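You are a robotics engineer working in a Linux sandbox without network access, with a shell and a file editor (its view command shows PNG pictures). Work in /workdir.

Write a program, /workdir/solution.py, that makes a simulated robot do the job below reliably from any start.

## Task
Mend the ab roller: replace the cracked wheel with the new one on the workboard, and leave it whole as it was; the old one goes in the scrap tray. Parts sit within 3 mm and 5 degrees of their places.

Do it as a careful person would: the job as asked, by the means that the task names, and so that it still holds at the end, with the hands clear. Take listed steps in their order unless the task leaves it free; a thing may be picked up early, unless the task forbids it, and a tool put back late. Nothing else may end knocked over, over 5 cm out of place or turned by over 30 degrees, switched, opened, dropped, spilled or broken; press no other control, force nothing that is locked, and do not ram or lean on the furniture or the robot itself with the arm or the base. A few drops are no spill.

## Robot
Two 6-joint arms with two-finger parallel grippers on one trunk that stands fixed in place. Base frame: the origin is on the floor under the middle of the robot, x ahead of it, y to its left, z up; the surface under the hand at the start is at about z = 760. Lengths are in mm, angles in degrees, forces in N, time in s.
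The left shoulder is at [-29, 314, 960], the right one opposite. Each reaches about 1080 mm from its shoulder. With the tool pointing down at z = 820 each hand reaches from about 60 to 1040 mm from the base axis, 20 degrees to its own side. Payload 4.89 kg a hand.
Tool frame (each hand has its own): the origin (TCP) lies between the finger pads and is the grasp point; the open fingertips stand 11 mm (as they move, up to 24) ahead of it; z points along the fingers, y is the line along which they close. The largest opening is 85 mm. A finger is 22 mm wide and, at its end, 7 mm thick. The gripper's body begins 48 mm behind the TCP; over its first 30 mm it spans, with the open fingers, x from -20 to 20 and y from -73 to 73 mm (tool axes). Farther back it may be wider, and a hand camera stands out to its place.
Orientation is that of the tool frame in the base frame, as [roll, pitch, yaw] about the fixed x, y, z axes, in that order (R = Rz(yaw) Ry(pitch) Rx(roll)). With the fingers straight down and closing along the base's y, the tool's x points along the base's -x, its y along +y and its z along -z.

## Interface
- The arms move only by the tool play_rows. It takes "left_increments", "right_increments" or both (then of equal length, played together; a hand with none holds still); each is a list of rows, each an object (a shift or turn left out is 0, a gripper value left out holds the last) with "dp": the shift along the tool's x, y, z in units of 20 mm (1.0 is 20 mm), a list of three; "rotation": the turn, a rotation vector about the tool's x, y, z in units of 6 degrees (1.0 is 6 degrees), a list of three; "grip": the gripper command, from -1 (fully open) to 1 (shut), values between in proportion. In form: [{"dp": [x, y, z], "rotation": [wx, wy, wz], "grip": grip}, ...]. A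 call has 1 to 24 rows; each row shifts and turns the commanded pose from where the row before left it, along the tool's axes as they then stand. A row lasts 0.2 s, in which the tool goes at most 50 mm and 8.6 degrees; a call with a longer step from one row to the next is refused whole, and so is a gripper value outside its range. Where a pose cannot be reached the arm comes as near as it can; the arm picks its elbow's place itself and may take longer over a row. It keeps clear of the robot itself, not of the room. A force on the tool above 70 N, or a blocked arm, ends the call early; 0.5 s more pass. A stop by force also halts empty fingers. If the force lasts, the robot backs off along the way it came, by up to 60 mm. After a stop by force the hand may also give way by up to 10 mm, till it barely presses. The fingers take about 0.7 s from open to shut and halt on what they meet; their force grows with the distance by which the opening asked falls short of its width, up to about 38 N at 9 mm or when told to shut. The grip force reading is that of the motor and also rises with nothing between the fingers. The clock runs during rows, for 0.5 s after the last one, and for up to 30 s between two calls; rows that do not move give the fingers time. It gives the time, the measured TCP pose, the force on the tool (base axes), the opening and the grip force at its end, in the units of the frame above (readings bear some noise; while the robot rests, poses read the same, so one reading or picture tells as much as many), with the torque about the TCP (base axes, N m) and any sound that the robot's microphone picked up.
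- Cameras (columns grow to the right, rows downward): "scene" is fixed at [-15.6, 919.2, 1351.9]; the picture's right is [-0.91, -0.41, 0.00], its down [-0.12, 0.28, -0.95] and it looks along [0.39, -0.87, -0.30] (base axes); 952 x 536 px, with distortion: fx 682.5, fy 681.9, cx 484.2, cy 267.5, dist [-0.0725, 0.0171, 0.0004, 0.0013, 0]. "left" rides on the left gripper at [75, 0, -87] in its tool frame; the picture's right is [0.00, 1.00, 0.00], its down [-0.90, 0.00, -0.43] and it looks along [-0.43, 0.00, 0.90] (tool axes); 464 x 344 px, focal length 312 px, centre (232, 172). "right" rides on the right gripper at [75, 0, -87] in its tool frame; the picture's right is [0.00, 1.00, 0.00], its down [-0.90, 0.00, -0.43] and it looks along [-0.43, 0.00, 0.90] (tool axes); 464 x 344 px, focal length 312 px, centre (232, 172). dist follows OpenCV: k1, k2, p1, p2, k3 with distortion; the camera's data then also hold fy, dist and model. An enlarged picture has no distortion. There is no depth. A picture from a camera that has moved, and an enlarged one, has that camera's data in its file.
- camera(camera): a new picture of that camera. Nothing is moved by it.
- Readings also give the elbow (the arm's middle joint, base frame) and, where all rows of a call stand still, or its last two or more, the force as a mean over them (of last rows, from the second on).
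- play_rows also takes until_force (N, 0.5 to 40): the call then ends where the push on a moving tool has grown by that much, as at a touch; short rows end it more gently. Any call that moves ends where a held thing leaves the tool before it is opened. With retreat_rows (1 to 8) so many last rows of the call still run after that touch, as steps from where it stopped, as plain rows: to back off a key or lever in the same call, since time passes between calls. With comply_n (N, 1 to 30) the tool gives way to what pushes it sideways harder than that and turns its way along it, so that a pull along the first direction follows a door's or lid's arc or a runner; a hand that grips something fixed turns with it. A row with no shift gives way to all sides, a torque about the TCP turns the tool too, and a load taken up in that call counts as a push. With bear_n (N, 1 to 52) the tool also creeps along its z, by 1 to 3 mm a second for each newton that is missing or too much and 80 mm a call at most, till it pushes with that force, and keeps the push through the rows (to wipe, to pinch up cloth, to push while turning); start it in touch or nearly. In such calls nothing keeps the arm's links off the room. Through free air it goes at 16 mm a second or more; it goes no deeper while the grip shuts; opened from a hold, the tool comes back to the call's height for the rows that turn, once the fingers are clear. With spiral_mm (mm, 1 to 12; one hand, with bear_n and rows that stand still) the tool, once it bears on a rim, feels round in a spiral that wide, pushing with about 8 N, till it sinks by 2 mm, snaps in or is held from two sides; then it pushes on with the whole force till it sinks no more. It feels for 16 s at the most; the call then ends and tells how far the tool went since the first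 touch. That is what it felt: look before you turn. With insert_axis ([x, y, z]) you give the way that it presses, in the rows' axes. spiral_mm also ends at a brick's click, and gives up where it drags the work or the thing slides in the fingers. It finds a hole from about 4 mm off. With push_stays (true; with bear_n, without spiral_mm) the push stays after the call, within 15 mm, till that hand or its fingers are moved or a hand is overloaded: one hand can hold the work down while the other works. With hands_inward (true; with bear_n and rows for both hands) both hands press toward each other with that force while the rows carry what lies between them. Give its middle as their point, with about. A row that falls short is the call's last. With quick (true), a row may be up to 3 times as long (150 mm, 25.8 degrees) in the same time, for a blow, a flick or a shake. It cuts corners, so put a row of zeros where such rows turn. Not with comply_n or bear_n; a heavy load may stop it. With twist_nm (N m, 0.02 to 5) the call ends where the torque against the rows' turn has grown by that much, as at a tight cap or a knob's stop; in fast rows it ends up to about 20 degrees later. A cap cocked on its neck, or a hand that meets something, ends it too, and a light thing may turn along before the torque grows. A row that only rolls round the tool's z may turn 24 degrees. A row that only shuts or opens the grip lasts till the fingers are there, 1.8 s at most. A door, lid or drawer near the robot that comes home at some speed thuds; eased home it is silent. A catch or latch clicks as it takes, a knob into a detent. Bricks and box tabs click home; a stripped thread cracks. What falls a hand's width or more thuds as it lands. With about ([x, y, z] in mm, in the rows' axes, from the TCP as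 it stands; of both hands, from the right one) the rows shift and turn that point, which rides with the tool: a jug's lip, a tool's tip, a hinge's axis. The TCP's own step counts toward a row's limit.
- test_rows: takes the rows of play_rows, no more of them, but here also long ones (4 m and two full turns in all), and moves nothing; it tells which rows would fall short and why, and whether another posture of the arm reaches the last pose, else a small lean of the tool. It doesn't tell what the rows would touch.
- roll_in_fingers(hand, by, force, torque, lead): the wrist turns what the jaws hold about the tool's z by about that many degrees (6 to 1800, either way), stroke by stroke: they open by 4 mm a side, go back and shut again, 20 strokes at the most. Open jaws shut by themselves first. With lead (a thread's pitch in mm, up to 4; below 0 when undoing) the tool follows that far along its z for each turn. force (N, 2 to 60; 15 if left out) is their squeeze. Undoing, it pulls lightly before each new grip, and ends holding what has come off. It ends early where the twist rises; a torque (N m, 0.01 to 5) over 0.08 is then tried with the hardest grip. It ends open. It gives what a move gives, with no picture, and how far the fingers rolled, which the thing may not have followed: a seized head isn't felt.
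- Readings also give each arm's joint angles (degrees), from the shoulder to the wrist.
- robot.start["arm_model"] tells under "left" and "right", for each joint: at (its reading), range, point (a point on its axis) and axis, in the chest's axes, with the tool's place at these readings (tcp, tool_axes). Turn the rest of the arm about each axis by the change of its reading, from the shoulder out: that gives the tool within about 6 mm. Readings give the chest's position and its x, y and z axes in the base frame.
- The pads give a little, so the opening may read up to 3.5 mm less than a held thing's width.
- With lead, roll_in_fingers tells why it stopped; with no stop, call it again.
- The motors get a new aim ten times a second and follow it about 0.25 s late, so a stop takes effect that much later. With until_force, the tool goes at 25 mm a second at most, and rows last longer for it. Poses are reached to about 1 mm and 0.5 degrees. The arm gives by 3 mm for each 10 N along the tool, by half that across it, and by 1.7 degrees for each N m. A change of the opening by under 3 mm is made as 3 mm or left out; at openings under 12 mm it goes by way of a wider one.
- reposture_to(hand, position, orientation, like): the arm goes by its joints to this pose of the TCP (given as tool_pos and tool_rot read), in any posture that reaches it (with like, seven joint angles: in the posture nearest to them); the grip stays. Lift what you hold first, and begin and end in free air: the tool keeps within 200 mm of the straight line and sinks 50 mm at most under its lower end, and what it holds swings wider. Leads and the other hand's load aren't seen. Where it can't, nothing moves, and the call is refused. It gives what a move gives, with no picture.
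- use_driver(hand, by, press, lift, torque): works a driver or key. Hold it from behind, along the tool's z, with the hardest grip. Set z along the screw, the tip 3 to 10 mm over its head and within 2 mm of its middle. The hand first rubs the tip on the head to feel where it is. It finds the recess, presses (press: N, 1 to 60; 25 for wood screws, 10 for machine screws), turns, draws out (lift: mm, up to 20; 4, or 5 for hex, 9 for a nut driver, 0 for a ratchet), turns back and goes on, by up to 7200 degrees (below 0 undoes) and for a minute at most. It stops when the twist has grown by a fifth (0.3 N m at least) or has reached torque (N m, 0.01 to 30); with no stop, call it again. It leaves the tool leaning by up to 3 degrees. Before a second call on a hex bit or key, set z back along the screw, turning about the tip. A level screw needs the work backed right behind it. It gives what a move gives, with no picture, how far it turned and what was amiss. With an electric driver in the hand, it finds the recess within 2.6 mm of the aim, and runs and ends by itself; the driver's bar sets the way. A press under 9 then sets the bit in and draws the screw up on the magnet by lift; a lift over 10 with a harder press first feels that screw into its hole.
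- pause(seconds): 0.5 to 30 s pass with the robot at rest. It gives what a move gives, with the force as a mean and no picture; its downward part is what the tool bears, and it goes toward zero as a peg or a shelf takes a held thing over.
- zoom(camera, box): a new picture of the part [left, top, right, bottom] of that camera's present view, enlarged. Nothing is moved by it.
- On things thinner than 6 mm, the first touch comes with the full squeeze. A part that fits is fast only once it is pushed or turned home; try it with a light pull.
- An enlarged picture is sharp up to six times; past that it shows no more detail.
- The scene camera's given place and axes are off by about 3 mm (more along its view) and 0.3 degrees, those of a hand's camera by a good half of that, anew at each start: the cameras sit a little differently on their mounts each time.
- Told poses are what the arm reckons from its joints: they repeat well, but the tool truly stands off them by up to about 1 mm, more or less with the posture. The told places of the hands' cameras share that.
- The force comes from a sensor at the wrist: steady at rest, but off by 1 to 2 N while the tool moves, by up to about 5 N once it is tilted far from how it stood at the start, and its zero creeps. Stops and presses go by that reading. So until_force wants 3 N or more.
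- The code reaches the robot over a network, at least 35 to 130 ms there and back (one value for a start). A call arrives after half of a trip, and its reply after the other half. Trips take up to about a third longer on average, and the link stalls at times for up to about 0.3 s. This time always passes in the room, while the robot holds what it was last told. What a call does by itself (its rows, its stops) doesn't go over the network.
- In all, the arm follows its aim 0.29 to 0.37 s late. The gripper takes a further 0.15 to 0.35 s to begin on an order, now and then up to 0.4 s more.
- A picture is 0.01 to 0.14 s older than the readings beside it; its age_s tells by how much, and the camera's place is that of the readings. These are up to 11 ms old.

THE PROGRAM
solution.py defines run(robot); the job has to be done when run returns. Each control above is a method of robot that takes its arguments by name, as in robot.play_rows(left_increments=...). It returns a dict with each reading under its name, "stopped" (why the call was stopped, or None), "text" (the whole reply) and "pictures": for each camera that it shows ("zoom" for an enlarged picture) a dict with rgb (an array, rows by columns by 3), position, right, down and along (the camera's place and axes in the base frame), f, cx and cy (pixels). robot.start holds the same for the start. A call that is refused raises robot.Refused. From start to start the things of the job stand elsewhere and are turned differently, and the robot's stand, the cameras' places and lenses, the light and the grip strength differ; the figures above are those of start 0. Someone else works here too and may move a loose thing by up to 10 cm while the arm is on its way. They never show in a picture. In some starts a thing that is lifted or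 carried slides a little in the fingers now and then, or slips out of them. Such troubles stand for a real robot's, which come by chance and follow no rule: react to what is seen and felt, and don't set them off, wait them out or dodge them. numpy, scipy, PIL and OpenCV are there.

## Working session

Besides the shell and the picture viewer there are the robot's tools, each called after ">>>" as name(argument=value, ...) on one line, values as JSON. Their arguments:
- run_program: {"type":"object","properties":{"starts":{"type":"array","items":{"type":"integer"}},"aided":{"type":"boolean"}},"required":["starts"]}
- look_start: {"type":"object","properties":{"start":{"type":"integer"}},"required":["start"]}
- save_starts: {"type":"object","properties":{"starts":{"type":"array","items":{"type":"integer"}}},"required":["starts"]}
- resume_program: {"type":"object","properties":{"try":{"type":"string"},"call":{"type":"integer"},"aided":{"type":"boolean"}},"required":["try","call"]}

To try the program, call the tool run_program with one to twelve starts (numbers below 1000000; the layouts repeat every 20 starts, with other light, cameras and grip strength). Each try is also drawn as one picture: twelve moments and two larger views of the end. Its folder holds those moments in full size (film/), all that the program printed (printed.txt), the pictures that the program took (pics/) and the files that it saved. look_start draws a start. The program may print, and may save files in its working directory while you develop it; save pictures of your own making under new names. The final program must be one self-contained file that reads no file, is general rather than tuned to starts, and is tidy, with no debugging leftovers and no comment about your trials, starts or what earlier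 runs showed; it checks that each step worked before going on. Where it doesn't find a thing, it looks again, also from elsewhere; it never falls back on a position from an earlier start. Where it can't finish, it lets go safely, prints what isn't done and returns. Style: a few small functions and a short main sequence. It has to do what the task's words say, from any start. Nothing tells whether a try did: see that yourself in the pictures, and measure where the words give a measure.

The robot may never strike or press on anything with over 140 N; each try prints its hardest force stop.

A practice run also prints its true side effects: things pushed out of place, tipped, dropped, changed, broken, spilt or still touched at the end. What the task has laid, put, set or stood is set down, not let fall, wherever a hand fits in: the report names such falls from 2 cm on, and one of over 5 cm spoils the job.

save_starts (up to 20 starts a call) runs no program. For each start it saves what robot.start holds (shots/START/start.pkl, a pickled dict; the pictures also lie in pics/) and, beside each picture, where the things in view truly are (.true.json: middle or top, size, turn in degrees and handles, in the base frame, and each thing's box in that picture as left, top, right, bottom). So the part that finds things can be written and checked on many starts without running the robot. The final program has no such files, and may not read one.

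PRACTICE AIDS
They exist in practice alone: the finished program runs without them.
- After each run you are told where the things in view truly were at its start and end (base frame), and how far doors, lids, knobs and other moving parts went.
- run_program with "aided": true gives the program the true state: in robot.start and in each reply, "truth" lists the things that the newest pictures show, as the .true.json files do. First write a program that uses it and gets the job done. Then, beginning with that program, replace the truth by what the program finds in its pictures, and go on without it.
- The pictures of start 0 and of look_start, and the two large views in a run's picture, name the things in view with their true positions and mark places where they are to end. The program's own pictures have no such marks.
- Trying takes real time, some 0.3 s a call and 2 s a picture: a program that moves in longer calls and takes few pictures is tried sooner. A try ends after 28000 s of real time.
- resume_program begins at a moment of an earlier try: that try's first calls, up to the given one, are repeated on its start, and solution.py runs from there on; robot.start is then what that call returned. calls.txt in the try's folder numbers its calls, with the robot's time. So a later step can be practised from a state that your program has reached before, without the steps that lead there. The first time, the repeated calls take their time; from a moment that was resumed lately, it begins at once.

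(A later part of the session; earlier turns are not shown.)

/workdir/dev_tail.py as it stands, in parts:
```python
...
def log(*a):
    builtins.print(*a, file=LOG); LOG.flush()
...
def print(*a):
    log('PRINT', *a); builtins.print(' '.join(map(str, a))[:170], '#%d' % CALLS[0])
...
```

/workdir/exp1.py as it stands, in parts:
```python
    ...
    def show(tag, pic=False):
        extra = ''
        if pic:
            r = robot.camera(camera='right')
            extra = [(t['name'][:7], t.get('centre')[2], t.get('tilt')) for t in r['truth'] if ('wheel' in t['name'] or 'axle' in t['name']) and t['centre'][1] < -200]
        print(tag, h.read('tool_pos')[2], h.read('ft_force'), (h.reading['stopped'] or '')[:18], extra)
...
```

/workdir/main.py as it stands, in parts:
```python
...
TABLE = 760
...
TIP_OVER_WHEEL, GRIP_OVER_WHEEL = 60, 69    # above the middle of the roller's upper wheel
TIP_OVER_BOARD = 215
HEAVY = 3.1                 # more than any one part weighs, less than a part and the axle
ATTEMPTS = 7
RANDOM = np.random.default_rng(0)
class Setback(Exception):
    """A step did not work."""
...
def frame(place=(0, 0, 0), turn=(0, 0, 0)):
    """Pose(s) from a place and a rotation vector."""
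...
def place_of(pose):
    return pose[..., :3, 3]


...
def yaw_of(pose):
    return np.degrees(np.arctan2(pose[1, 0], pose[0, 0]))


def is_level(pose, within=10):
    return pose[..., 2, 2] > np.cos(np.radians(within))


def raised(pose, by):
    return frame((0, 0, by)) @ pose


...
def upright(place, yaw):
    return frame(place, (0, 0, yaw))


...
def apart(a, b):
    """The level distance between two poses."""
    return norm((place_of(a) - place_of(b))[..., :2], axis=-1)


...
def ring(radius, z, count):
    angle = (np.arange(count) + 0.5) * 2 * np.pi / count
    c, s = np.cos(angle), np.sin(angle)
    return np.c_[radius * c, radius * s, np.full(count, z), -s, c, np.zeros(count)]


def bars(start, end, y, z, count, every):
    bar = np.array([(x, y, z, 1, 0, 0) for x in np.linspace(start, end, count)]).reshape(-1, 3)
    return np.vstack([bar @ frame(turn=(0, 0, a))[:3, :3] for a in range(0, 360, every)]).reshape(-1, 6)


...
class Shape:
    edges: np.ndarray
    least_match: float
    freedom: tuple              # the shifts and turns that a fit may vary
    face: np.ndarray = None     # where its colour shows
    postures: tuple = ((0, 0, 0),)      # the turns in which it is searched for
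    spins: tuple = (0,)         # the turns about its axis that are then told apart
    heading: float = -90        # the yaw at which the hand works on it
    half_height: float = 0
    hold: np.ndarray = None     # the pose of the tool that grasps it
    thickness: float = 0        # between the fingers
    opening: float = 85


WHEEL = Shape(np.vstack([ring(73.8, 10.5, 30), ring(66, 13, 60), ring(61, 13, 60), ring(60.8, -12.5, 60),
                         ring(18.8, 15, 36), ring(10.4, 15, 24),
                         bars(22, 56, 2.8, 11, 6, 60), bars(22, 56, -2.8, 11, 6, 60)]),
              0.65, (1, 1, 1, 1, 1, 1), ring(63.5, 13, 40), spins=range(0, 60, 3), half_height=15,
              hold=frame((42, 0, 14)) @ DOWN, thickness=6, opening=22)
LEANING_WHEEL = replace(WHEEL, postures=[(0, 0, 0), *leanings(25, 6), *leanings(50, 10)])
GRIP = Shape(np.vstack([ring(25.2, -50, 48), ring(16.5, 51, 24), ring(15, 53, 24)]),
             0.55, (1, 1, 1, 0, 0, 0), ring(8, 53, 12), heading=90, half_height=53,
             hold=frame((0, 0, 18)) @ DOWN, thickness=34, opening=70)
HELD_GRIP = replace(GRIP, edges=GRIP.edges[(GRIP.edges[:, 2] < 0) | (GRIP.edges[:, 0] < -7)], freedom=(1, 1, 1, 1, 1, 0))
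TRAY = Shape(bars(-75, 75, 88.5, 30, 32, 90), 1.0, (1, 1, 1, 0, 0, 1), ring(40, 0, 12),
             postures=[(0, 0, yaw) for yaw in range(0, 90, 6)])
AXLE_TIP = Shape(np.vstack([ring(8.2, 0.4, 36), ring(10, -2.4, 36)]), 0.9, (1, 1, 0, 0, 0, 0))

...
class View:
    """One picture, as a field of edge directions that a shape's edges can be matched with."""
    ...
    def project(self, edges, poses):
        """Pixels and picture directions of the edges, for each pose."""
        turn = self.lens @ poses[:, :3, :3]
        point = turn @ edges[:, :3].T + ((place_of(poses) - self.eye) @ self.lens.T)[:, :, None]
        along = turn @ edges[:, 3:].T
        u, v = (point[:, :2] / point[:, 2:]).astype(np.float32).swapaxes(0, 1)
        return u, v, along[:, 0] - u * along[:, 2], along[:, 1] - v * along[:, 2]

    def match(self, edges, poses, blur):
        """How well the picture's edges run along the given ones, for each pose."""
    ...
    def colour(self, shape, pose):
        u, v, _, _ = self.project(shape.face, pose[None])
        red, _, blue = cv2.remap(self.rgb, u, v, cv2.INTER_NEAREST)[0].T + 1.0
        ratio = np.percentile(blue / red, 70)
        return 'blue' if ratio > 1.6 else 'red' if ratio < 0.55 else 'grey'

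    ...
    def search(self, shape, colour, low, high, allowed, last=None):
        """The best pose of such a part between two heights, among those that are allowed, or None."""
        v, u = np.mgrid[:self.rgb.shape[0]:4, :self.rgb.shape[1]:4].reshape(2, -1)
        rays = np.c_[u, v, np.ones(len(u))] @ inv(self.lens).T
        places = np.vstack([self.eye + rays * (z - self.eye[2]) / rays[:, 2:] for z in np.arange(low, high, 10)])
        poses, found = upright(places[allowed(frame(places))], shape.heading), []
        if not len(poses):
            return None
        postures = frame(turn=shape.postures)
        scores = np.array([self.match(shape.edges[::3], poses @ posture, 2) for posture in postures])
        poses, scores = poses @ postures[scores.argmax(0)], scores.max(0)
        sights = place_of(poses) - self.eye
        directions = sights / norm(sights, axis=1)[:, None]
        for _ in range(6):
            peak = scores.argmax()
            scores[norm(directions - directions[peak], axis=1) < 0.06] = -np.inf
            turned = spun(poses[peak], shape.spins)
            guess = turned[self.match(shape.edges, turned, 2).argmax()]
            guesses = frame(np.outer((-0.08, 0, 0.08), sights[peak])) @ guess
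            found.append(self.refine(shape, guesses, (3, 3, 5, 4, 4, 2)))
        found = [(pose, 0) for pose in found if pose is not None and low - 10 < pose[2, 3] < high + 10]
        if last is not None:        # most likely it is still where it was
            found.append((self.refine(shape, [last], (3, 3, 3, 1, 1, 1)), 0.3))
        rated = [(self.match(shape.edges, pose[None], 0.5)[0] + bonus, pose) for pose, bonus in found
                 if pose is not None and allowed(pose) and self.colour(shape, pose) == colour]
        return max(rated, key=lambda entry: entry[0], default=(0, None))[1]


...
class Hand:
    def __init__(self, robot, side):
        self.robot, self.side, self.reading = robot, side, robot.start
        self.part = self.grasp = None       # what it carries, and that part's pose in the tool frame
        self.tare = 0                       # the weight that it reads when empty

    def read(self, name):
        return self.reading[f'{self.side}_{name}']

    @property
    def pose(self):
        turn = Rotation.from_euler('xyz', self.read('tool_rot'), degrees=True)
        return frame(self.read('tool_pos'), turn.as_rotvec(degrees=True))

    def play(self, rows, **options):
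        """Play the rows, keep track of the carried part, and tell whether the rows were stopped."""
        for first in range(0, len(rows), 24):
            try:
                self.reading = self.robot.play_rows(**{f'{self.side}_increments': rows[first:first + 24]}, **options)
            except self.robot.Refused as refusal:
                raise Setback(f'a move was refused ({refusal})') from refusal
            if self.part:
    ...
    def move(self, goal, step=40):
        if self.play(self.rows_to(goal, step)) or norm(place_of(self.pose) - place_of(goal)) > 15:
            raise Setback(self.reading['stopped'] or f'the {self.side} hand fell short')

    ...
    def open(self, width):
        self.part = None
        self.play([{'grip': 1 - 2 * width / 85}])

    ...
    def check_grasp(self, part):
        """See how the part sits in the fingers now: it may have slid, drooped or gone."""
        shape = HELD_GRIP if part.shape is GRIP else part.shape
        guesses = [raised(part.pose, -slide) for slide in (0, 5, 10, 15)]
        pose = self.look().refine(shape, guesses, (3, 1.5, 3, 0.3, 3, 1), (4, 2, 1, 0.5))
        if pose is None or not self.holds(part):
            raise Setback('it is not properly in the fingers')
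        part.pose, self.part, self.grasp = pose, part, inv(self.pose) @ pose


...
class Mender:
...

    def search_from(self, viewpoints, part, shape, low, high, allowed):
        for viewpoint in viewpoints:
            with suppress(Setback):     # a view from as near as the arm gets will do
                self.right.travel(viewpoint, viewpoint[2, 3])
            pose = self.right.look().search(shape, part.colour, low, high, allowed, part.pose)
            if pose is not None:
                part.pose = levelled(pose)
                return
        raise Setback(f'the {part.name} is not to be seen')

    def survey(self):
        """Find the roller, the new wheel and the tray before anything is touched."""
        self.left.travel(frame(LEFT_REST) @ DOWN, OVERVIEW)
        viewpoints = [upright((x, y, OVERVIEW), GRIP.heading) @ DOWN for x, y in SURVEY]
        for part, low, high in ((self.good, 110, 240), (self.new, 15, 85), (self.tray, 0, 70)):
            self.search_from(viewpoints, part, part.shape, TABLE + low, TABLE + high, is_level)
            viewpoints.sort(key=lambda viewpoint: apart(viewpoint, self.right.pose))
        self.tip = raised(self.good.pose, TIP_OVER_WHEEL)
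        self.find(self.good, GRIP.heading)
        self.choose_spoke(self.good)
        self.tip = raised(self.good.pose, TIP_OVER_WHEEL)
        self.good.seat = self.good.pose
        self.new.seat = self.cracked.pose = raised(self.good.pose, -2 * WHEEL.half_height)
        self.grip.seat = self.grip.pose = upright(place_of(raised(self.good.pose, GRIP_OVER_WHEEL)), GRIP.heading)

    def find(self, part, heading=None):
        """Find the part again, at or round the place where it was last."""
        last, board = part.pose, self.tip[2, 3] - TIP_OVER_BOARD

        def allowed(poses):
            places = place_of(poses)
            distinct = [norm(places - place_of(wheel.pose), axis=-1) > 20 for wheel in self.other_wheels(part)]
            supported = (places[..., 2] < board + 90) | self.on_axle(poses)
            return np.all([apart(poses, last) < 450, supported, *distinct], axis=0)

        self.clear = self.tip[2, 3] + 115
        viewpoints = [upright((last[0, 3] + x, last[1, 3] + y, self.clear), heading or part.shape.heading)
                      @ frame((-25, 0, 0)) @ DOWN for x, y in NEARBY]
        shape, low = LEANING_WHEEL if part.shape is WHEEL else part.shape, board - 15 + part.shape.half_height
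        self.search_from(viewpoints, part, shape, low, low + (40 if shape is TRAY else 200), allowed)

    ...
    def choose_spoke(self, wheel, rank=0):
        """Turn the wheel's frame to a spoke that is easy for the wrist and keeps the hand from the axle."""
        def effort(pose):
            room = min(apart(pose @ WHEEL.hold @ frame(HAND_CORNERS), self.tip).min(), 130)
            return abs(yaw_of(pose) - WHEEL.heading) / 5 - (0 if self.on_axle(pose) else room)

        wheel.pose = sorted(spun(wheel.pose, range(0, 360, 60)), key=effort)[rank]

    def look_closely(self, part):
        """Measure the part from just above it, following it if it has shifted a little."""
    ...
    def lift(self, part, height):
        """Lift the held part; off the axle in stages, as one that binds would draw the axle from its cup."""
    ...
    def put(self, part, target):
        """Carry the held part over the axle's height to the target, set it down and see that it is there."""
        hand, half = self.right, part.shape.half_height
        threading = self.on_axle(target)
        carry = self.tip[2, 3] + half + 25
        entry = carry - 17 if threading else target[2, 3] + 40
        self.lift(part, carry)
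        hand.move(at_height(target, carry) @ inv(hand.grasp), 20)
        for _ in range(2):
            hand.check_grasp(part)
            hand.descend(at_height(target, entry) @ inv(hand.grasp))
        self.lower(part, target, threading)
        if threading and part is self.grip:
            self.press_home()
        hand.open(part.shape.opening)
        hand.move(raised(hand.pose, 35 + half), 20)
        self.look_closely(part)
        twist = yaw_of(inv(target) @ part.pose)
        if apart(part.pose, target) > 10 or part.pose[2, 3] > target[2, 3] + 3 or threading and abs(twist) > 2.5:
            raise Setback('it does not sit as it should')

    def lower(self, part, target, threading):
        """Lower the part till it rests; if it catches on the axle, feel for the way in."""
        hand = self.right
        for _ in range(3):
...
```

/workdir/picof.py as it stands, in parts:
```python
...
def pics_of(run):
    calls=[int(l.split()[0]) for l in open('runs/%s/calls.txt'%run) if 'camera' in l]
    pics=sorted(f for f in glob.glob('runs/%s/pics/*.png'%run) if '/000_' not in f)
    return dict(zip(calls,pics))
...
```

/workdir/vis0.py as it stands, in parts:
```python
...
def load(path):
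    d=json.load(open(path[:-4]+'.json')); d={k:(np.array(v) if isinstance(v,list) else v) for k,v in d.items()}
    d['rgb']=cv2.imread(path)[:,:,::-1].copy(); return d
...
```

```bash
cd /workdir; cat picof.py; cat vis0.py | head -30; grep -h "search red \[" runs/01[0-8]*/log.txt | awk '{print}' | cut -c1-140 | sed 's/truth.*//' | awk -F'err' '{print $2}' | tr -d '[]' | awk '{printf "%s,%s,%s  ", $1,$2,$3} END{print ""}'
```

```text
import sys,glob,re
def pics_of(run):
    calls=[int(l.split()[0]) for l in open('runs/%s/calls.txt'%run) if 'camera' in l]
    pics=sorted(f for f in glob.glob('runs/%s/pics/*.png'%run) if '/000_' not in f)
    return dict(zip(calls,pics))
if __name__=='__main__':
    d=pics_of(sys.argv[1]); print(' '.join(d[int(c)] for c in sys.argv[2:]))
import json,cv2,numpy as np
def load(path):
    d=json.load(open(path[:-4]+'.json')); d={k:(np.array(v) if isinstance(v,list) else v) for k,v in d.items()}
    d['rgb']=cv2.imread(path)[:,:,::-1].copy(); return d
def project(p,X):
    q=(np.asarray(X,float)-p['position'])@np.array([p['right'],p['down'],p['along']]).T
    return q[...,:2]/q[...,2:]*p['f']+[p['cx']-.5,p['cy']-.5]
def rect(p,c,half,res):
    g=np.arange(-half,half+1e-6,res); x,y=np.meshgrid(g,g,indexing='ij')
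    uv=project(p,np.stack([x+c[0],y+c[1],0*x+c[2]],-1)).astype(np.float32)
    return cv2.remap(p['rgb'],uv[...,0],uv[...,1],cv2.INTER_CUBIC)
-4.6,-15.1,17.  3.6,5.,-22.2  3.2,6.,-20.5  -5.7,-12.1,12.4  -0.5,4.3,3.3  -0.3,-0.3,-0.8  -0.4,-11.1,0.4  -0.3,-9.,1.9  -0.2,-9.9,0.5  -5.,-8.9,11.7  -2.,3.1,-5.6  -1.5,-2.4,1.2  -1.7,-2.5,1.5  -1.7,-2.5,1.7  -1.2,-7.8,10.  -0.7,4.4,5.2  -0.5,0.9,1.7  -0.9,1.1,2.8  -0.6,1.,1.8  -0.9,-2.7,-3.5  -1.7,2.1,-0.9  -2.,1.9,-1.9  -1.8,2.3,-0.9  -1.9,2.1,-1.4  -2.4,-8.1,6.9  -0.1,-0.3,-0.1  0.2,0.1,-1.4  15.9,5.4,14.5  18.2,6.2,15.6  17.3,6.2,14.4  17.4,6.2,14.3  17.5,6.5,14.5  17.4,6.5,14.3  17.7,5.9,14.1  17.7,5.8,14.4  
```

```bash
cd /workdir; cat > t6.py <<'E'
import re,glob,os,pickle
from main import *
from picof import pics_of
from vis0 import load
items=[]
for d in sorted(glob.glob('runs/*')):
    run=os.path.basename(d)
    if not os.path.exists(d+'/log.txt'): continue
    try: pics=pics_of(run)
    except Exception as e: continue
    last=None; truth=None
    for l in open(d+'/log.txt'):
        m=re.match(r'\s+#(\d+) picture',l)
        if m: last=int(m.group(1))
        if 'search red' in l:
            m=re.search(r'search red \[([^\]]*)\] y(\S+) .*err \[([^\]]*)\] truth y(\S+)',l)
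            if m and truth is None:
                p=np.array(m.group(1).split(),float)-np.array(m.group(3).split(),float)
                if abs(p[2]-778)<1: truth=(p,float(m.group(4)))
            if truth is not None and last in pics: items.append((run,last,pics[last],truth[0],truth[1],l.strip()[:60]))
pickle.dump(items,open('tray_items.pkl','wb'))
for it in items: print(it[0],it[1],it[3],it[4],it[5])
E
python3 t6.py | awk 'NR%3==0' | head -50; python3 t6.py | wc -l
```

```text
018_start41 96 [633.  72. 778.] -90.0 search red [636.2  78.  757.5] y-89.9 t0.0 s1.82 err [  3.2 
018_start41 129 [633.  72. 778.] -90.0 search red None   6.1s
018_start41 135 [633.  72. 778.] -90.0 search red None   1.6s
018_start41 143 [633.  72. 778.] -90.0 search red None   1.6s
018_start41 149 [633.  72. 778.] -90.0 search red None   3.0s
018_start41 157 [633.  72. 778.] -90.0 search red None   4.0s
018_start41 163 [633.  72. 778.] -90.0 search red None   2.6s
018_start41 169 [633.  72. 778.] -90.0 search red None   2.3s
018_start41 176 [633.  72. 778.] -90.0 search red None   2.6s
018_start41 182 [633.  72. 778.] -90.0 search red None   2.3s
018_start41 190 [633.  72. 778.] -90.0 search red None   4.9s
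018_start41 196 [633.  72. 778.] -90.0 search red None   2.0s
018_start41 203 [633.  72. 778.] -90.0 search red None   1.8s
018_start41 209 [633.  72. 778.] -90.0 search red None   4.7s
018_start41 215 [633.  72. 778.] -90.0 search red None   5.0s
018_start42 102 [583. 172. 778.] -90.0 search red [582.7 171.7 777.2] y-90.1 t0.0 s1.86 err [-0.3 -
018_start42 134 [583. 172. 778.] -90.0 search red None   4.8s
018_start42 140 [583. 172. 778.] -90.0 search red None   1.7s
018_start42 148 [583. 172. 778.] -90.0 search red None   2.0s
018_start42 154 [583. 172. 778.] -90.0 search red None   2.6s
018_start42 162 [583. 172. 778.] -90.0 search red None   2.3s
018_start42 168 [583. 172. 778.] -90.0 search red None   4.7s
018_start42 174 [583. 172. 778.] -90.0 search red None   2.2s
018_start42 182 [583. 172. 778.] -90.0 search red None   3.2s
018_start42 188 [583. 172. 778.] -90.0 search red None   3.8s
018_start42 196 [583. 172. 778.] -90.0 search red None   5.9s
018_start42 202 [583. 172. 778.] -90.0 search red None   1.9s
018_start42 208 [583. 172. 778.] -90.0 search red None   1.7s
018_start42 216 [583. 172. 778.] -90.0 search red [582.7 166.  779.9] y-89.8 t0.0 s1.27 err [-0.3 -
018_start43 100 [483. 172. 778.] -90.0 search red [481.  175.1 785.4] y-89.7 t0.0 s1.75 err [-2.   
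018_start43 133 [483. 172. 778.] -90.0 search red [481.3 169.5 779.7] y-90.1 t0.0 s1.77 err [-1.7 -
018_start44 91 [583.  72. 778.] -90.0 search red [582.5  72.9 779.7] y-90.1 t0.0 s1.97 err [-0.5  
018_start44 116 [583.  72. 778.] -90.0 search red [582.1  73.1 780.8] y-89.9 t0.0 s1.77 err [-0.9  
018_start45 100 [583.  72. 778.] -90.0 search red [581.3  74.1 777.1] y-89.6 t0.0 s1.79 err [-1.7  
018_start45 132 [583.  72. 778.] -90.0 search red [581.1  74.1 776.6] y-89.7 t0.0 s1.76 err [-1.9  
018_start46 101 [483. 122. 778.] -90.0 search red [483.2 122.1 776.6] y-90.0 t0.0 s1.79 err [ 0.2  
018_start46 161 [483. 122. 778.] -90.0 search red [501.3 129.2 805.4] y-90.1 t0.0 s1.57 err [17.3  
018_start46 170 [483. 122. 778.] -90.0 search red [501.4 129.5 805.3] y-90.0 t0.0 s1.61 err [17.4  
116
```

```bash
cd /workdir; cat > t7.py <<'E'
import pickle
from main import *
from vis0 import load
items=pickle.load(open('tray_items.pkl','rb'))
sel=[(r,c) for r,c in [('018_start41',96),('018_start41',123),('018_start42',102),('018_start42',216),('018_start46',101),('018_start46',137),('018_start43',100),('018_start44',91)]]
ims=[]
for it in items:
    if (it[0],it[1]) in sel or (it[0]=='018_start41' and 120<it[1]<126) or (it[0]=='018_start46' and 130<it[1]<138):
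        v=View(load(it[2])); pose=upright(it[3],it[4])
        print(it[0],it[1],v.eye.round(),' '.join('%.1f:%.2f'%(h,v.match(bars(-70,70,h,30,32,90),pose[None],.5)[0]) for h in np.arange(80,93,1.0)))
        im=cv2.resize(v.rgb[:,:,::-1].copy(),None,fx=1.3,fy=1.3,interpolation=cv2.INTER_CUBIC)
        u,w,_,_=v.project(TRAY.edges,pose[None])
        for a,b in zip(u[0],w[0]): cv2.circle(im,(int((a+.5)*1.3),int((b+.5)*1.3)),1,(0,255,0),-1)
        ims.append(im)
ims=ims[:9]
while len(ims)%3: ims.append(ims[0]*0)
cv2.imwrite('pics/tray.png',np.vstack([np.hstack(ims[i:i+3]) for i in range(0,len(ims),3)]))
E
python3 t7.py
```

```text
018_start41 96 [ 636.  177. 1194.] 80.0:0.72 81.0:0.57 82.0:0.33 83.0:0.20 84.0:0.27 85.0:0.56 86.0:1.01 87.0:1.53 88.0:1.49 89.0:0.91 90.0:0.67 91.0:0.81 92.0:0.78
018_start41 125 [ 636.  179. 1194.] 80.0:0.71 81.0:0.51 82.0:0.26 83.0:0.16 84.0:0.22 85.0:0.45 86.0:0.93 87.0:1.44 88.0:1.26 89.0:0.69 90.0:0.52 91.0:0.67 92.0:0.68
018_start42 102 [ 583.  276. 1192.] 80.0:0.68 81.0:0.40 82.0:0.21 83.0:0.20 84.0:0.34 85.0:0.68 86.0:0.83 87.0:1.35 88.0:1.78 89.0:1.41 90.0:0.92 91.0:0.63 92.0:0.37
018_start42 216 [ 581.  302. 1190.] 80.0:0.74 81.0:0.60 82.0:0.51 83.0:0.48 84.0:0.45 85.0:0.50 86.0:0.59 87.0:0.68 88.0:1.00 89.0:1.14 90.0:1.03 91.0:0.94 92.0:0.53
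018_start43 100 [ 475.  264. 1192.] 80.0:0.73 81.0:0.67 82.0:0.45 83.0:0.27 84.0:0.19 85.0:0.44 86.0:0.97 87.0:1.20 88.0:1.10 89.0:1.06 90.0:1.02 91.0:1.19 92.0:1.07
018_start44 91 [ 582.  177. 1194.] 80.0:0.77 81.0:0.44 82.0:0.22 83.0:0.15 84.0:0.13 85.0:0.22 86.0:0.47 87.0:1.13 88.0:1.51 89.0:1.78 90.0:1.27 91.0:0.80 92.0:0.55
018_start46 101 [ 483.  222. 1191.] 80.0:0.65 81.0:0.43 82.0:0.25 83.0:0.19 84.0:0.41 85.0:0.73 86.0:0.84 87.0:1.15 88.0:1.76 89.0:1.50 90.0:0.79 91.0:0.52 92.0:0.38
018_start46 132 [ 498.  229. 1191.] 80.0:0.54 81.0:0.47 82.0:0.36 83.0:0.25 84.0:0.37 85.0:0.54 86.0:0.56 87.0:0.70 88.0:1.17 89.0:1.45 90.0:0.77 91.0:0.34 92.0:0.27
```

View /workdir/pics/tray.png

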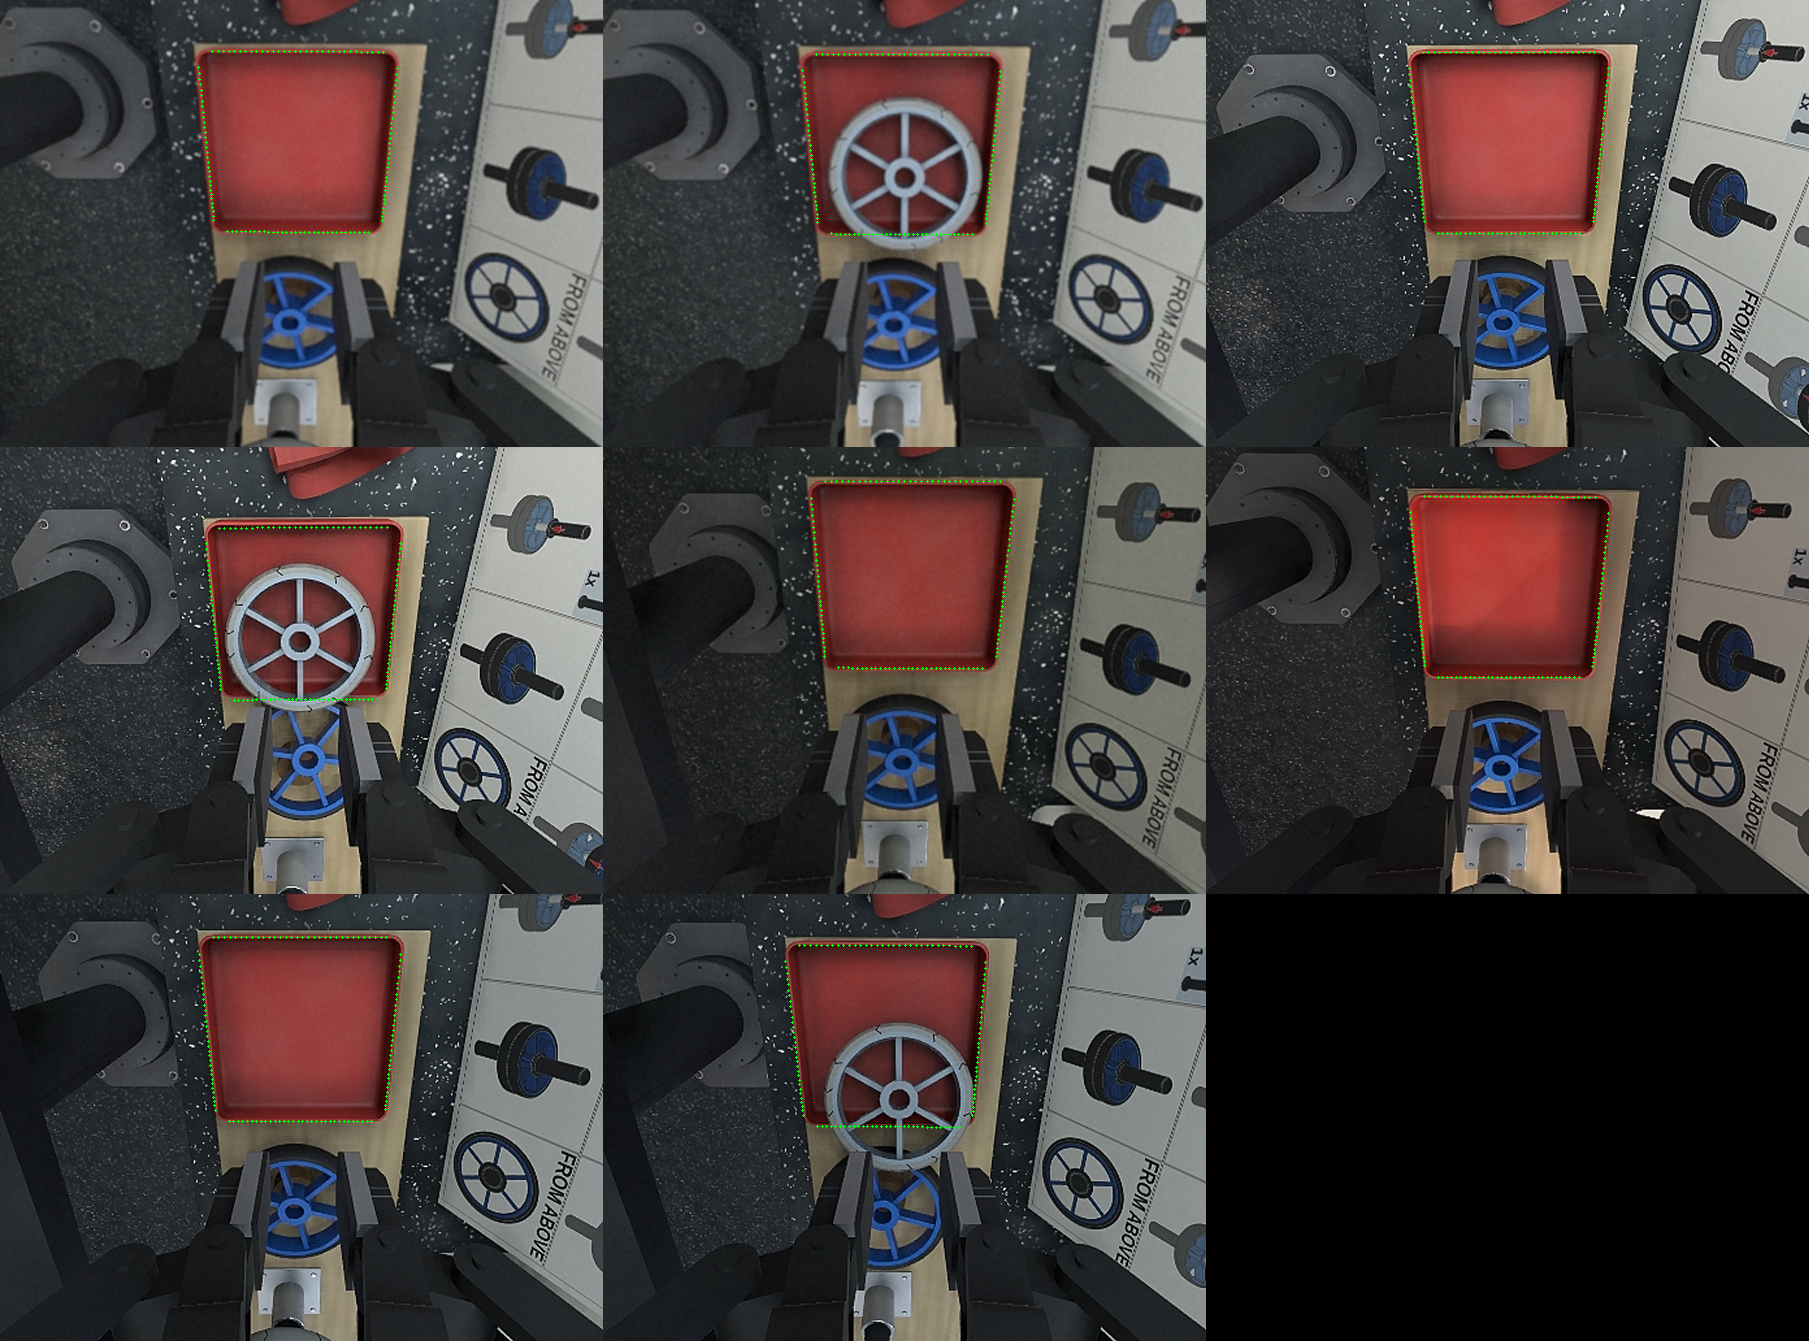

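```bash
cd /workdir; cp main.py main_v2.py; python3 - <<'E'
s=open('main.py').read()
def rep(a,b):
    global s
    assert s.count(a)==1,(s.count(a),a)
    s=s.replace(a,b)
rep("""    spins: tuple = (0,)         # the turns about its axis that are then told apart
""","""    spins: tuple = (0,)         # the turns about its axis that are then told apart
    heights: tuple = None       # how high over the board it may be when it is off the axle
""")
rep("""ring(63.5, 13, 40), spins=range(0, 60, 3), half_height=15,
              hold=""","""ring(63.5, 13, 40), spins=range(0, 60, 3), heights=(0, 90),
              half_height=15, hold=""")
rep("""ring(8, 53, 12), heading=90, half_height=53,""","""ring(8, 53, 12), heights=(38, 62), heading=90, half_height=53,""")
rep("""HELD_GRIP = replace(GRIP, edges=GRIP.edges[(GRIP.edges[:, 2] < 0) | (GRIP.edges[:, 0] < -7)], freedom=(1, 1, 1, 1, 1, 0))
TRAY = Shape(bars(-75, 75, 88.5, 30, 32, 90), 1.0, (1, 1, 1, 0, 0, 1), ring(40, 0, 12),
             postures=[(0, 0, yaw) for yaw in range(0, 90, 6)])""",
"""HELD_GRIP = replace(GRIP, edges=GRIP.edges[(GRIP.edges[:, 2] < 0) | (GRIP.edges[:, 0] < -7)],
                    freedom=(1, 1, 1, 1, 1, 0))
TRAY = Shape(bars(-75, 75, 88.2, 30, 32, 90), 0.9, (1, 1, 0, 0, 0, 1), ring(45, 0, 40),
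             postures=[(0, 0, yaw) for yaw in range(0, 90, 6)], heights=(4, 5))""")
rep("""        ratio = np.percentile(blue / red, 70)
        return 'blue' if ratio > 1.6 else 'red' if ratio < 0.55 else 'grey'""",
"""        median, upper = np.percentile(blue / red, (50, 70))
        return 'blue' if upper > 1.6 else 'red' if median < 0.55 else 'grey'""")
rep("""for slide in (0, 5, 10, 15)]""","""for slide in range(0, shape.half_height + 1, 5)]""")
rep("""    def search_from(self, viewpoints""","""    @property
    def board(self):
        return self.tip[2, 3] - TIP_OVER_BOARD

    def search_from(self, viewpoints""")
rep("""        for part, low, high in ((self.good, 110, 240), (self.new, 15, 85), (self.tray, 0, 70)):
            self.search_from(viewpoints, part, part.shape, TABLE + low, TABLE + high, is_level)
            viewpoints.sort(key=lambda viewpoint: apart(viewpoint, self.right.pose))
        self.tip = raised(self.good.pose, TIP_OVER_WHEEL)
        self.find(self.good, GRIP.heading)
        self.choose_spoke(self.good)
        self.tip = raised(self.good.pose, TIP_OVER_WHEEL)
""","""        self.search_from(viewpoints, self.good, WHEEL, TABLE + 110, TABLE + 240, is_level)
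        self.tip = raised(self.good.pose, TIP_OVER_WHEEL)
        self.find(self.good, GRIP.heading)
        self.choose_spoke(self.good)
        self.tip = raised(self.good.pose, TIP_OVER_WHEEL)
        for part in (self.new, self.tray):
            viewpoints.sort(key=lambda viewpoint: apart(viewpoint, self.right.pose))
            self.search_from(viewpoints, part, part.shape, *np.add(self.board, part.shape.heights), is_level)
""")
rep("""        last, board = part.pose, self.tip[2, 3] - TIP_OVER_BOARD
""","""        last, (low, high) = part.pose, np.add(self.board, part.shape.heights)
""")
rep("""(places[..., 2] < board + 90)""","""(places[..., 2] < high)""")
rep("""        shape, low = LEANING_WHEEL if part.shape is WHEEL else part.shape, board - 15 + part.shape.half_height
        self.search_from(viewpoints, part, shape, low, low + (40 if shape is TRAY else 200), allowed)""",
"""        shape = LEANING_WHEEL if part.shape is WHEEL else part.shape
        self.search_from(viewpoints, part, shape, low, low + 200, allowed)""")
rep("""        carry = self.tip[2, 3] + half + 25
        entry = carry - 17 if threading else target[2, 3] + 40
        self.lift(part, carry)
""","""        carry = self.tip[2, 3] + half + 40
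        entry = self.tip[2, 3] + half + 8 if threading else target[2, 3] + 40
        self.lift(part, carry)
        hand.check_grasp(part)
""")
rep("""        hand.move(raised(hand.pose, 35 + half), 20)
        self.look_closely(part)
        twist = yaw_of(inv(target) @ part.pose)
        if apart(part.pose, target) > 10 or part.pose[2, 3] > target[2, 3] + 3 or threading and abs(twist) > 2.5:
            raise Setback('it does not sit as it should')
""","""        hand.move(raised(hand.pose, 35 + half), 20)
        if threading:
            part.pose = target
        self.look_closely(part)
        down = is_level(part.pose, 6) and part.pose[2, 3] < target[2, 3] + 3
        twisted = threading and abs(yaw_of(inv(target) @ part.pose)) > 2.5
        if apart(part.pose, target) > 10 or not down or twisted:
            raise Setback('it does not sit as it should')
""")
open('main.py','w').write(s)
E
cat > t8.py <<'E'
import pickle,time
from main import *
from vis0 import load
items=pickle.load(open('tray_items.pkl','rb'))
for i,it in enumerate(items):
    if 'None' in it[5] and i%6: continue
    v=View(load(it[2])); out=[]
    for dz in (-4,0,4):
        p=v.search(TRAY,'red',778+dz,779+dz,lambda q:q[...,2,3]<779+dz)
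        out.append('None' if p is None else '%s s%.2f'%((place_of(p)-it[3])[:2].round(1),v.match(TRAY.edges,p[None],.5)[0]))
    print(it[0][-2:],it[1],(v.eye-it[3])[:2].round(),*out,sep=' | ')
E
python3 t8.py
```

```text
41 | 5 | [ -73. -476.] | [2.4 1.3] s1.47 | [ 0.6 -1.8] s1.50 | [-0.4 -5. ] s1.51
41 | 93 | [-8. 84.] | [-0.4 -0.7] s1.61 | None | [-2.8 -0.6] s1.55
41 | 96 | [  3. 105.] | [-0.3 -0.6] s1.69 | [-2.6 -0.4] s1.56 | [-2.4 -0.3] s1.63
41 | 131 | [-128.  105.] | None | None | None
41 | 145 | [  3. 182.] | None | None | None
41 | 159 | [  3. -25.] | None | None | None
41 | 172 | [  3. 106.] | None | None | [ -2.7 -31.4] s0.92
41 | 184 | [  3. 181.] | None | None | None
41 | 198 | [   4. -195.] | None | None | None
41 | 211 | [ 71. 106.] | None | None | None
42 | 11 | [ -23. -576.] | [-1.8  4. ] s1.81 | [-2.4  0. ] s1.75 | [-3.4 -4. ] s1.67
42 | 100 | [-8. 87.] | [ 1.2 -0.4] s1.75 | [-0.6 -0.4] s1.80 | [-0.6 -0.4] s1.77
42 | 102 | [ -0. 104.] | [ 1.  -0.6] s1.67 | [-0.3 -0.4] s1.85 | [-0.1  0.2] s1.72
42 | 130 | [ -0. 100.] | None | [23.7  2.4] s1.31 | [22.8  2.5] s1.29
42 | 142 | [ -1. 130.] | None | [23.7  3.1] s1.30 | [22.7  3.4] s1.29
42 | 156 | [   0. -200.] | None | None | None
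42 | 170 | [ 36. 100.] | None | None | [26.1  2.9] s1.26
42 | 184 | [-131.   99.] | [-48.8   3.2] s1.09 | None | None
42 | 194 | [ -0. 100.] | [-34.8   2.4] s0.90 | None | [-32.3   2.6] s0.96
42 | 198 | [  0. -38.] | None | None | None
42 | 212 | [-0. 92.] | None | None | [22.8  2.7] s1.32
42 | 216 | [ -2. 130.] | None | [23.6  3. ] s1.32 | [22.5  3.3] s1.29
42 | 218 | [ 0. 95.] | None | [23.9  2.9] s1.29 | [23.  3.] s1.29
43 | 10 | [-123. -580.] | [0.9 7. ] s1.45 | [-0.6  2.3] s1.53 | [-2.1 -1.8] s1.57
43 | 100 | [-8. 92.] | [ 0.1 -2.6] s1.75 | [-1.2 -2. ] s1.62 | [-1.9 -1.9] s1.72
43 | 102 | [ -1. 104.] | [ 0.4 -2.8] s1.67 | [-1.3 -2.6] s1.75 | [-1.4 -2.1] s1.86
43 | 131 | [-2. 97.] | None | [-1.3 -2.8] s1.67 | [-1.6 -2.3] s1.81
43 | 133 | [-2. 97.] | [25.3 -2.6] s1.41 | [-1.6 -2.3] s1.61 | [-1.8 -2.2] s1.78
44 | 5 | [ -23. -476.] | [2.  4.8] s1.19 | [0.6 2.1] s1.37 | [-0.4 -1. ] s1.65
44 | 89 | [ 2. 94.] | [-35.8  -1.3] s0.92 | [-0.6 -0. ] s1.75 | [-0.6  2.2] s1.87
44 | 91 | [ -0. 105.] | [ 1.1 -1.1] s1.58 | [-0.4  1. ] s1.74 | [-0.5  1.4] s1.92
44 | 111 | [ -6. -48.] | None | None | None
44 | 116 | [  0. 230.] | [ 0.8 -1.1] s1.21 | [-0.8  0.4] s1.49 | [-0.8  1.9] s1.77
44 | 118 | [ -1. 101.] | [ 1.2 -1.3] s1.49 | [-0.5 -0.5] s1.70 | [-0.6  2.1] s1.81
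45 | 11 | [ -24. -228.] | [-0.2 -2.6] s1.85 | [-1.4 -4.3] s1.83 | [-2.3 -5.8] s1.64
45 | 100 | [-4. 97.] | [-0.1  2.3] s1.76 | [-1.8  2.4] s1.77 | [-1.8  7.5] s1.68
45 | 102 | [ -2. 103.] | [-0.4  2. ] s1.78 | [-1.9  2.1] s1.76 | [-1.9  6.1] s1.61
45 | 130 | [ -2. 103.] | [-0.1  1.9] s1.70 | [-1.8  2.1] s1.75 | [-1.8  2.3] s1.70
45 | 132 | [ -2. 102.] | [-0.2  2.3] s1.75 | [-1.8  2.5] s1.76 | [-1.5  6. ] s1.56
46 | 10 | [-123. -527.] | [1.5 1.4] s1.63 | [ 0.2 -2.2] s1.74 | [-1.2 -5.8] s1.82
46 | 99 | [-1. 91.] | [ 1.4 -0. ] s1.80 | [-0.  0.] s1.88 | [-0.  5.] s1.86
46 | 101 | [ -0. 100.] | [1.5 0. ] s1.71 | [0.1 0.4] s1.79 | [0.2 5.6] s1.62
46 | 130 | [ -0. 100.] | [1.5 1.2] s1.41 | [0.  1.5] s1.55 | [0.2 1.8] s1.41
46 | 132 | [ 15. 107.] | [1.7 0.4] s1.44 | [0.3 0.6] s1.53 | [0.4 6.9] s1.39
46 | 161 | [ 16. 107.] | None | [25.5  1.5] s1.31 | None
46 | 162 | [ 16. 107.] | [-32.8   0.7] s1.06 | [25.8  1.4] s1.30 | None
46 | 169 | [ 18. 108.] | [-32.6   0.4] s1.10 | [-31.2   1.6] s0.96 | None
46 | 170 | [ 18. 108.] | None | [25.6  1.8] s1.35 | None
46 | 177 | [ 18. 107.] | [26.9  0.7] s1.56 | [25.9  0.9] s1.39 | None
46 | 178 | [ 18. 107.] | [-32.2   0.8] s1.17 | None | None
```

```bash
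cd /workdir; python3 - <<'E'
s=open('main.py').read()
def rep(a,b):
    global s
    assert s.count(a)==1,(s.count(a),a)
    s=s.replace(a,b)
rep("""TRAY = Shape(bars(-75, 75, 88.2, 30, 32, 90), 0.9, (1, 1, 0, 0, 0, 1), ring(45, 0, 40),
             postures=[(0, 0, yaw) for yaw in range(0, 90, 6)], heights=(4, 5))
""","")
rep("""TIP_OVER_BOARD = 215
""","""TIP_OVER_BOARD = 215
TRAY_WIDTH, TRAY_RIM, TRAY_FLOOR = 177, 34, 4
""")
rep("""        median, upper = np.percentile(blue / red, (50, 70))
        return 'blue' if upper > 1.6 else 'red' if median < 0.55 else 'grey'
""","""        return 'blue' if np.percentile(blue / red, 70) > 1.6 else 'grey'

    def on_plane(self, pixels, z):
        \"\"\"The places at a height that the pixels show.\"\"\"
        rays = np.c_[pixels, np.ones(len(pixels))] @ inv(self.lens).T
        return self.eye + rays * (z - self.eye[2]) / rays[:, 2:]

    def red_square(self, width, z):
        \"\"\"The middle of a red outline that is a square of that width at that height, or None.\"\"\"
        red, green, _ = np.moveaxis(cv2.GaussianBlur(self.rgb, (0, 0), 0.7) + 4.0, 2, 0)
        for outline in cv2.findContours(np.uint8(green < 0.62 * red), cv2.RETR_EXTERNAL, cv2.CHAIN_APPROX_NONE)[0]:
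            hull = cv2.convexHull(np.float32(self.on_plane(outline[:, 0], z)[:, :2]))
            middle, sides, _ = cv2.minAreaRect(hull)
            if width - 8 < min(sides) and max(sides) < width + 25 and cv2.contourArea(hull) > 0.88 * np.prod(sides):
                return frame((*middle, z))
        return None
""")
rep("""        v, u = np.mgrid[:self.rgb.shape[0]:4, :self.rgb.shape[1]:4].reshape(2, -1)
        rays = np.c_[u, v, np.ones(len(u))] @ inv(self.lens).T
        places = np.vstack([self.eye + rays * (z - self.eye[2]) / rays[:, 2:] for z in np.arange(low, high, 10)])
""","""        pixels = np.mgrid[:self.rgb.shape[1]:4, :self.rgb.shape[0]:4].reshape(2, -1).T
        places = np.vstack([self.on_plane(pixels, z) for z in np.arange(low, high, 10)])
""")
open('main.py','w').write(s)
E
cat > t8.py <<'E'
import pickle,time,glob,os,re
from main import *
from vis0 import load
from picof import pics_of
items=pickle.load(open('tray_items.pkl','rb'))
for i,it in enumerate(items):
    if 'None' in it[5] and i%4: continue
    v=View(load(it[2])); out=[]
    p=v.red_square(177,808)
    print(it[0][-2:],it[1],(v.eye-it[3])[:2].round(),'None' if p is None else (place_of(p)-it[3])[:2].round(1),end=' ; ')
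E
python3 t8.py
```

```text
41 5 [ -73. -476.] None ; 41 93 [-8. 84.] [-1.9 -0.2] ; 41 96 [  3. 105.] [-2.   0.4] ; 41 127 [  3. -25.] None ; 41 135 [   2. -194.] None ; 41 145 [  3. 182.] None ; 41 153 [  3. 183.] None ; 41 163 [-127.  106.] [-1.4 -0.1] ; 41 172 [  3. 106.] [-2.2  0.3] ; 41 180 [ 71. 107.] [-2.   0.9] ; 41 190 [  4. -25.] None ; 41 198 [   4. -195.] None ; 41 207 [  1. 185.] None ; 41 215 [  2. 184.] None ; 42 11 [ -23. -576.] None ; 42 100 [-8. 87.] [0.3 0.5] ; 42 102 [ -0. 104.] [0.1 1. ] ; 42 130 [ -0. 100.] [0.2 4.2] ; 42 138 [35. 99.] [0.3 4.5] ; 42 148 [  0. -31.] None ; 42 156 [   0. -200.] None ; 42 166 [ -2. 130.] [0.2 5.4] ; 42 174 [ -2. 132.] [0.1 4.9] ; 42 184 [-131.   99.] [-1.2  5.2] ; 42 194 [ -0. 100.] [0.  4.1] ; 42 202 [-131.   91.] [-1.   4.4] ; 42 212 [-0. 92.] [0.2 4.5] ; 42 216 [ -2. 130.] [0.2 5.4] ; 42 218 [ 0. 95.] [0.4 4.2] ; 43 10 [-123. -580.] None ; 43 100 [-8. 92.] [-1.3 -1.7] ; 43 102 [ -1. 104.] [-1.  -0.7] ; 43 131 [-2. 97.] [-1.2 -1.8] ; 43 133 [-2. 97.] [-1.5 -1.6] ; 44 5 [ -23. -476.] None ; 44 89 [ 2. 94.] [-0.2  0. ] ; 44 91 [ -0. 105.] [ 0.  -0.4] ; 44 111 [ -6. -48.] None ; 44 116 [  0. 230.] [-0.6  3.3] ; 44 118 [ -1. 101.] [-0.3 -0.5] ; 45 11 [ -24. -228.] None ; 45 100 [-4. 97.] [-1.4  3.3] ; 45 102 [ -2. 103.] [-1.6  2.8] ; 45 130 [ -2. 103.] [-1.4  2.9] ; 45 132 [ -2. 102.] [-1.4  3.5] ; 46 10 [-123. -527.] None ; 46 99 [-1. 91.] [0.4 1. ] ; 46 101 [ -0. 100.] [0.5 1.5] ; 46 130 [ -0. 100.] [0.6 2.7] ; 46 132 [ 15. 107.] [0.8 3. ] ; 46 161 [ 16. 107.] [0.9 3. ] ; 46 162 [ 16. 107.] [1.  3.1] ; 46 169 [ 18. 108.] [0.9 3.3] ; 46 170 [ 18. 108.] [0.8 3. ] ; 46 177 [ 18. 107.] [1.2 3. ] ; 46 178 [ 18. 107.] [1.1 2.5] ; 
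```

```bash
cd /workdir; cat > t9.py <<'E'
import pickle
from main import *
from vis0 import load
items=pickle.load(open('tray_items.pkl','rb'))
ims=[]
for it in items:
    if (it[0][-2:],it[1]) in [('45',11),('41',145),('41',127),('44',5),('43',10),('42',11)]:
        v=View(load(it[2]))
        red, green, _ = np.moveaxis(cv2.GaussianBlur(v.rgb, (0, 0), 0.7) + 4.0, 2, 0)
        im=v.rgb[:,:,::-1].copy()
        cv2.drawContours(im,cv2.findContours(np.uint8(green < 0.62 * red), cv2.RETR_EXTERNAL, cv2.CHAIN_APPROX_NONE)[0],-1,(0,255,0),1)
        ims.append(im)
cv2.imwrite('pics/tray.png',np.vstack([np.hstack(ims[i:i+3]) for i in range(0,len(ims),3)]))
E
python3 t9.py
```

```text
(no output)
```

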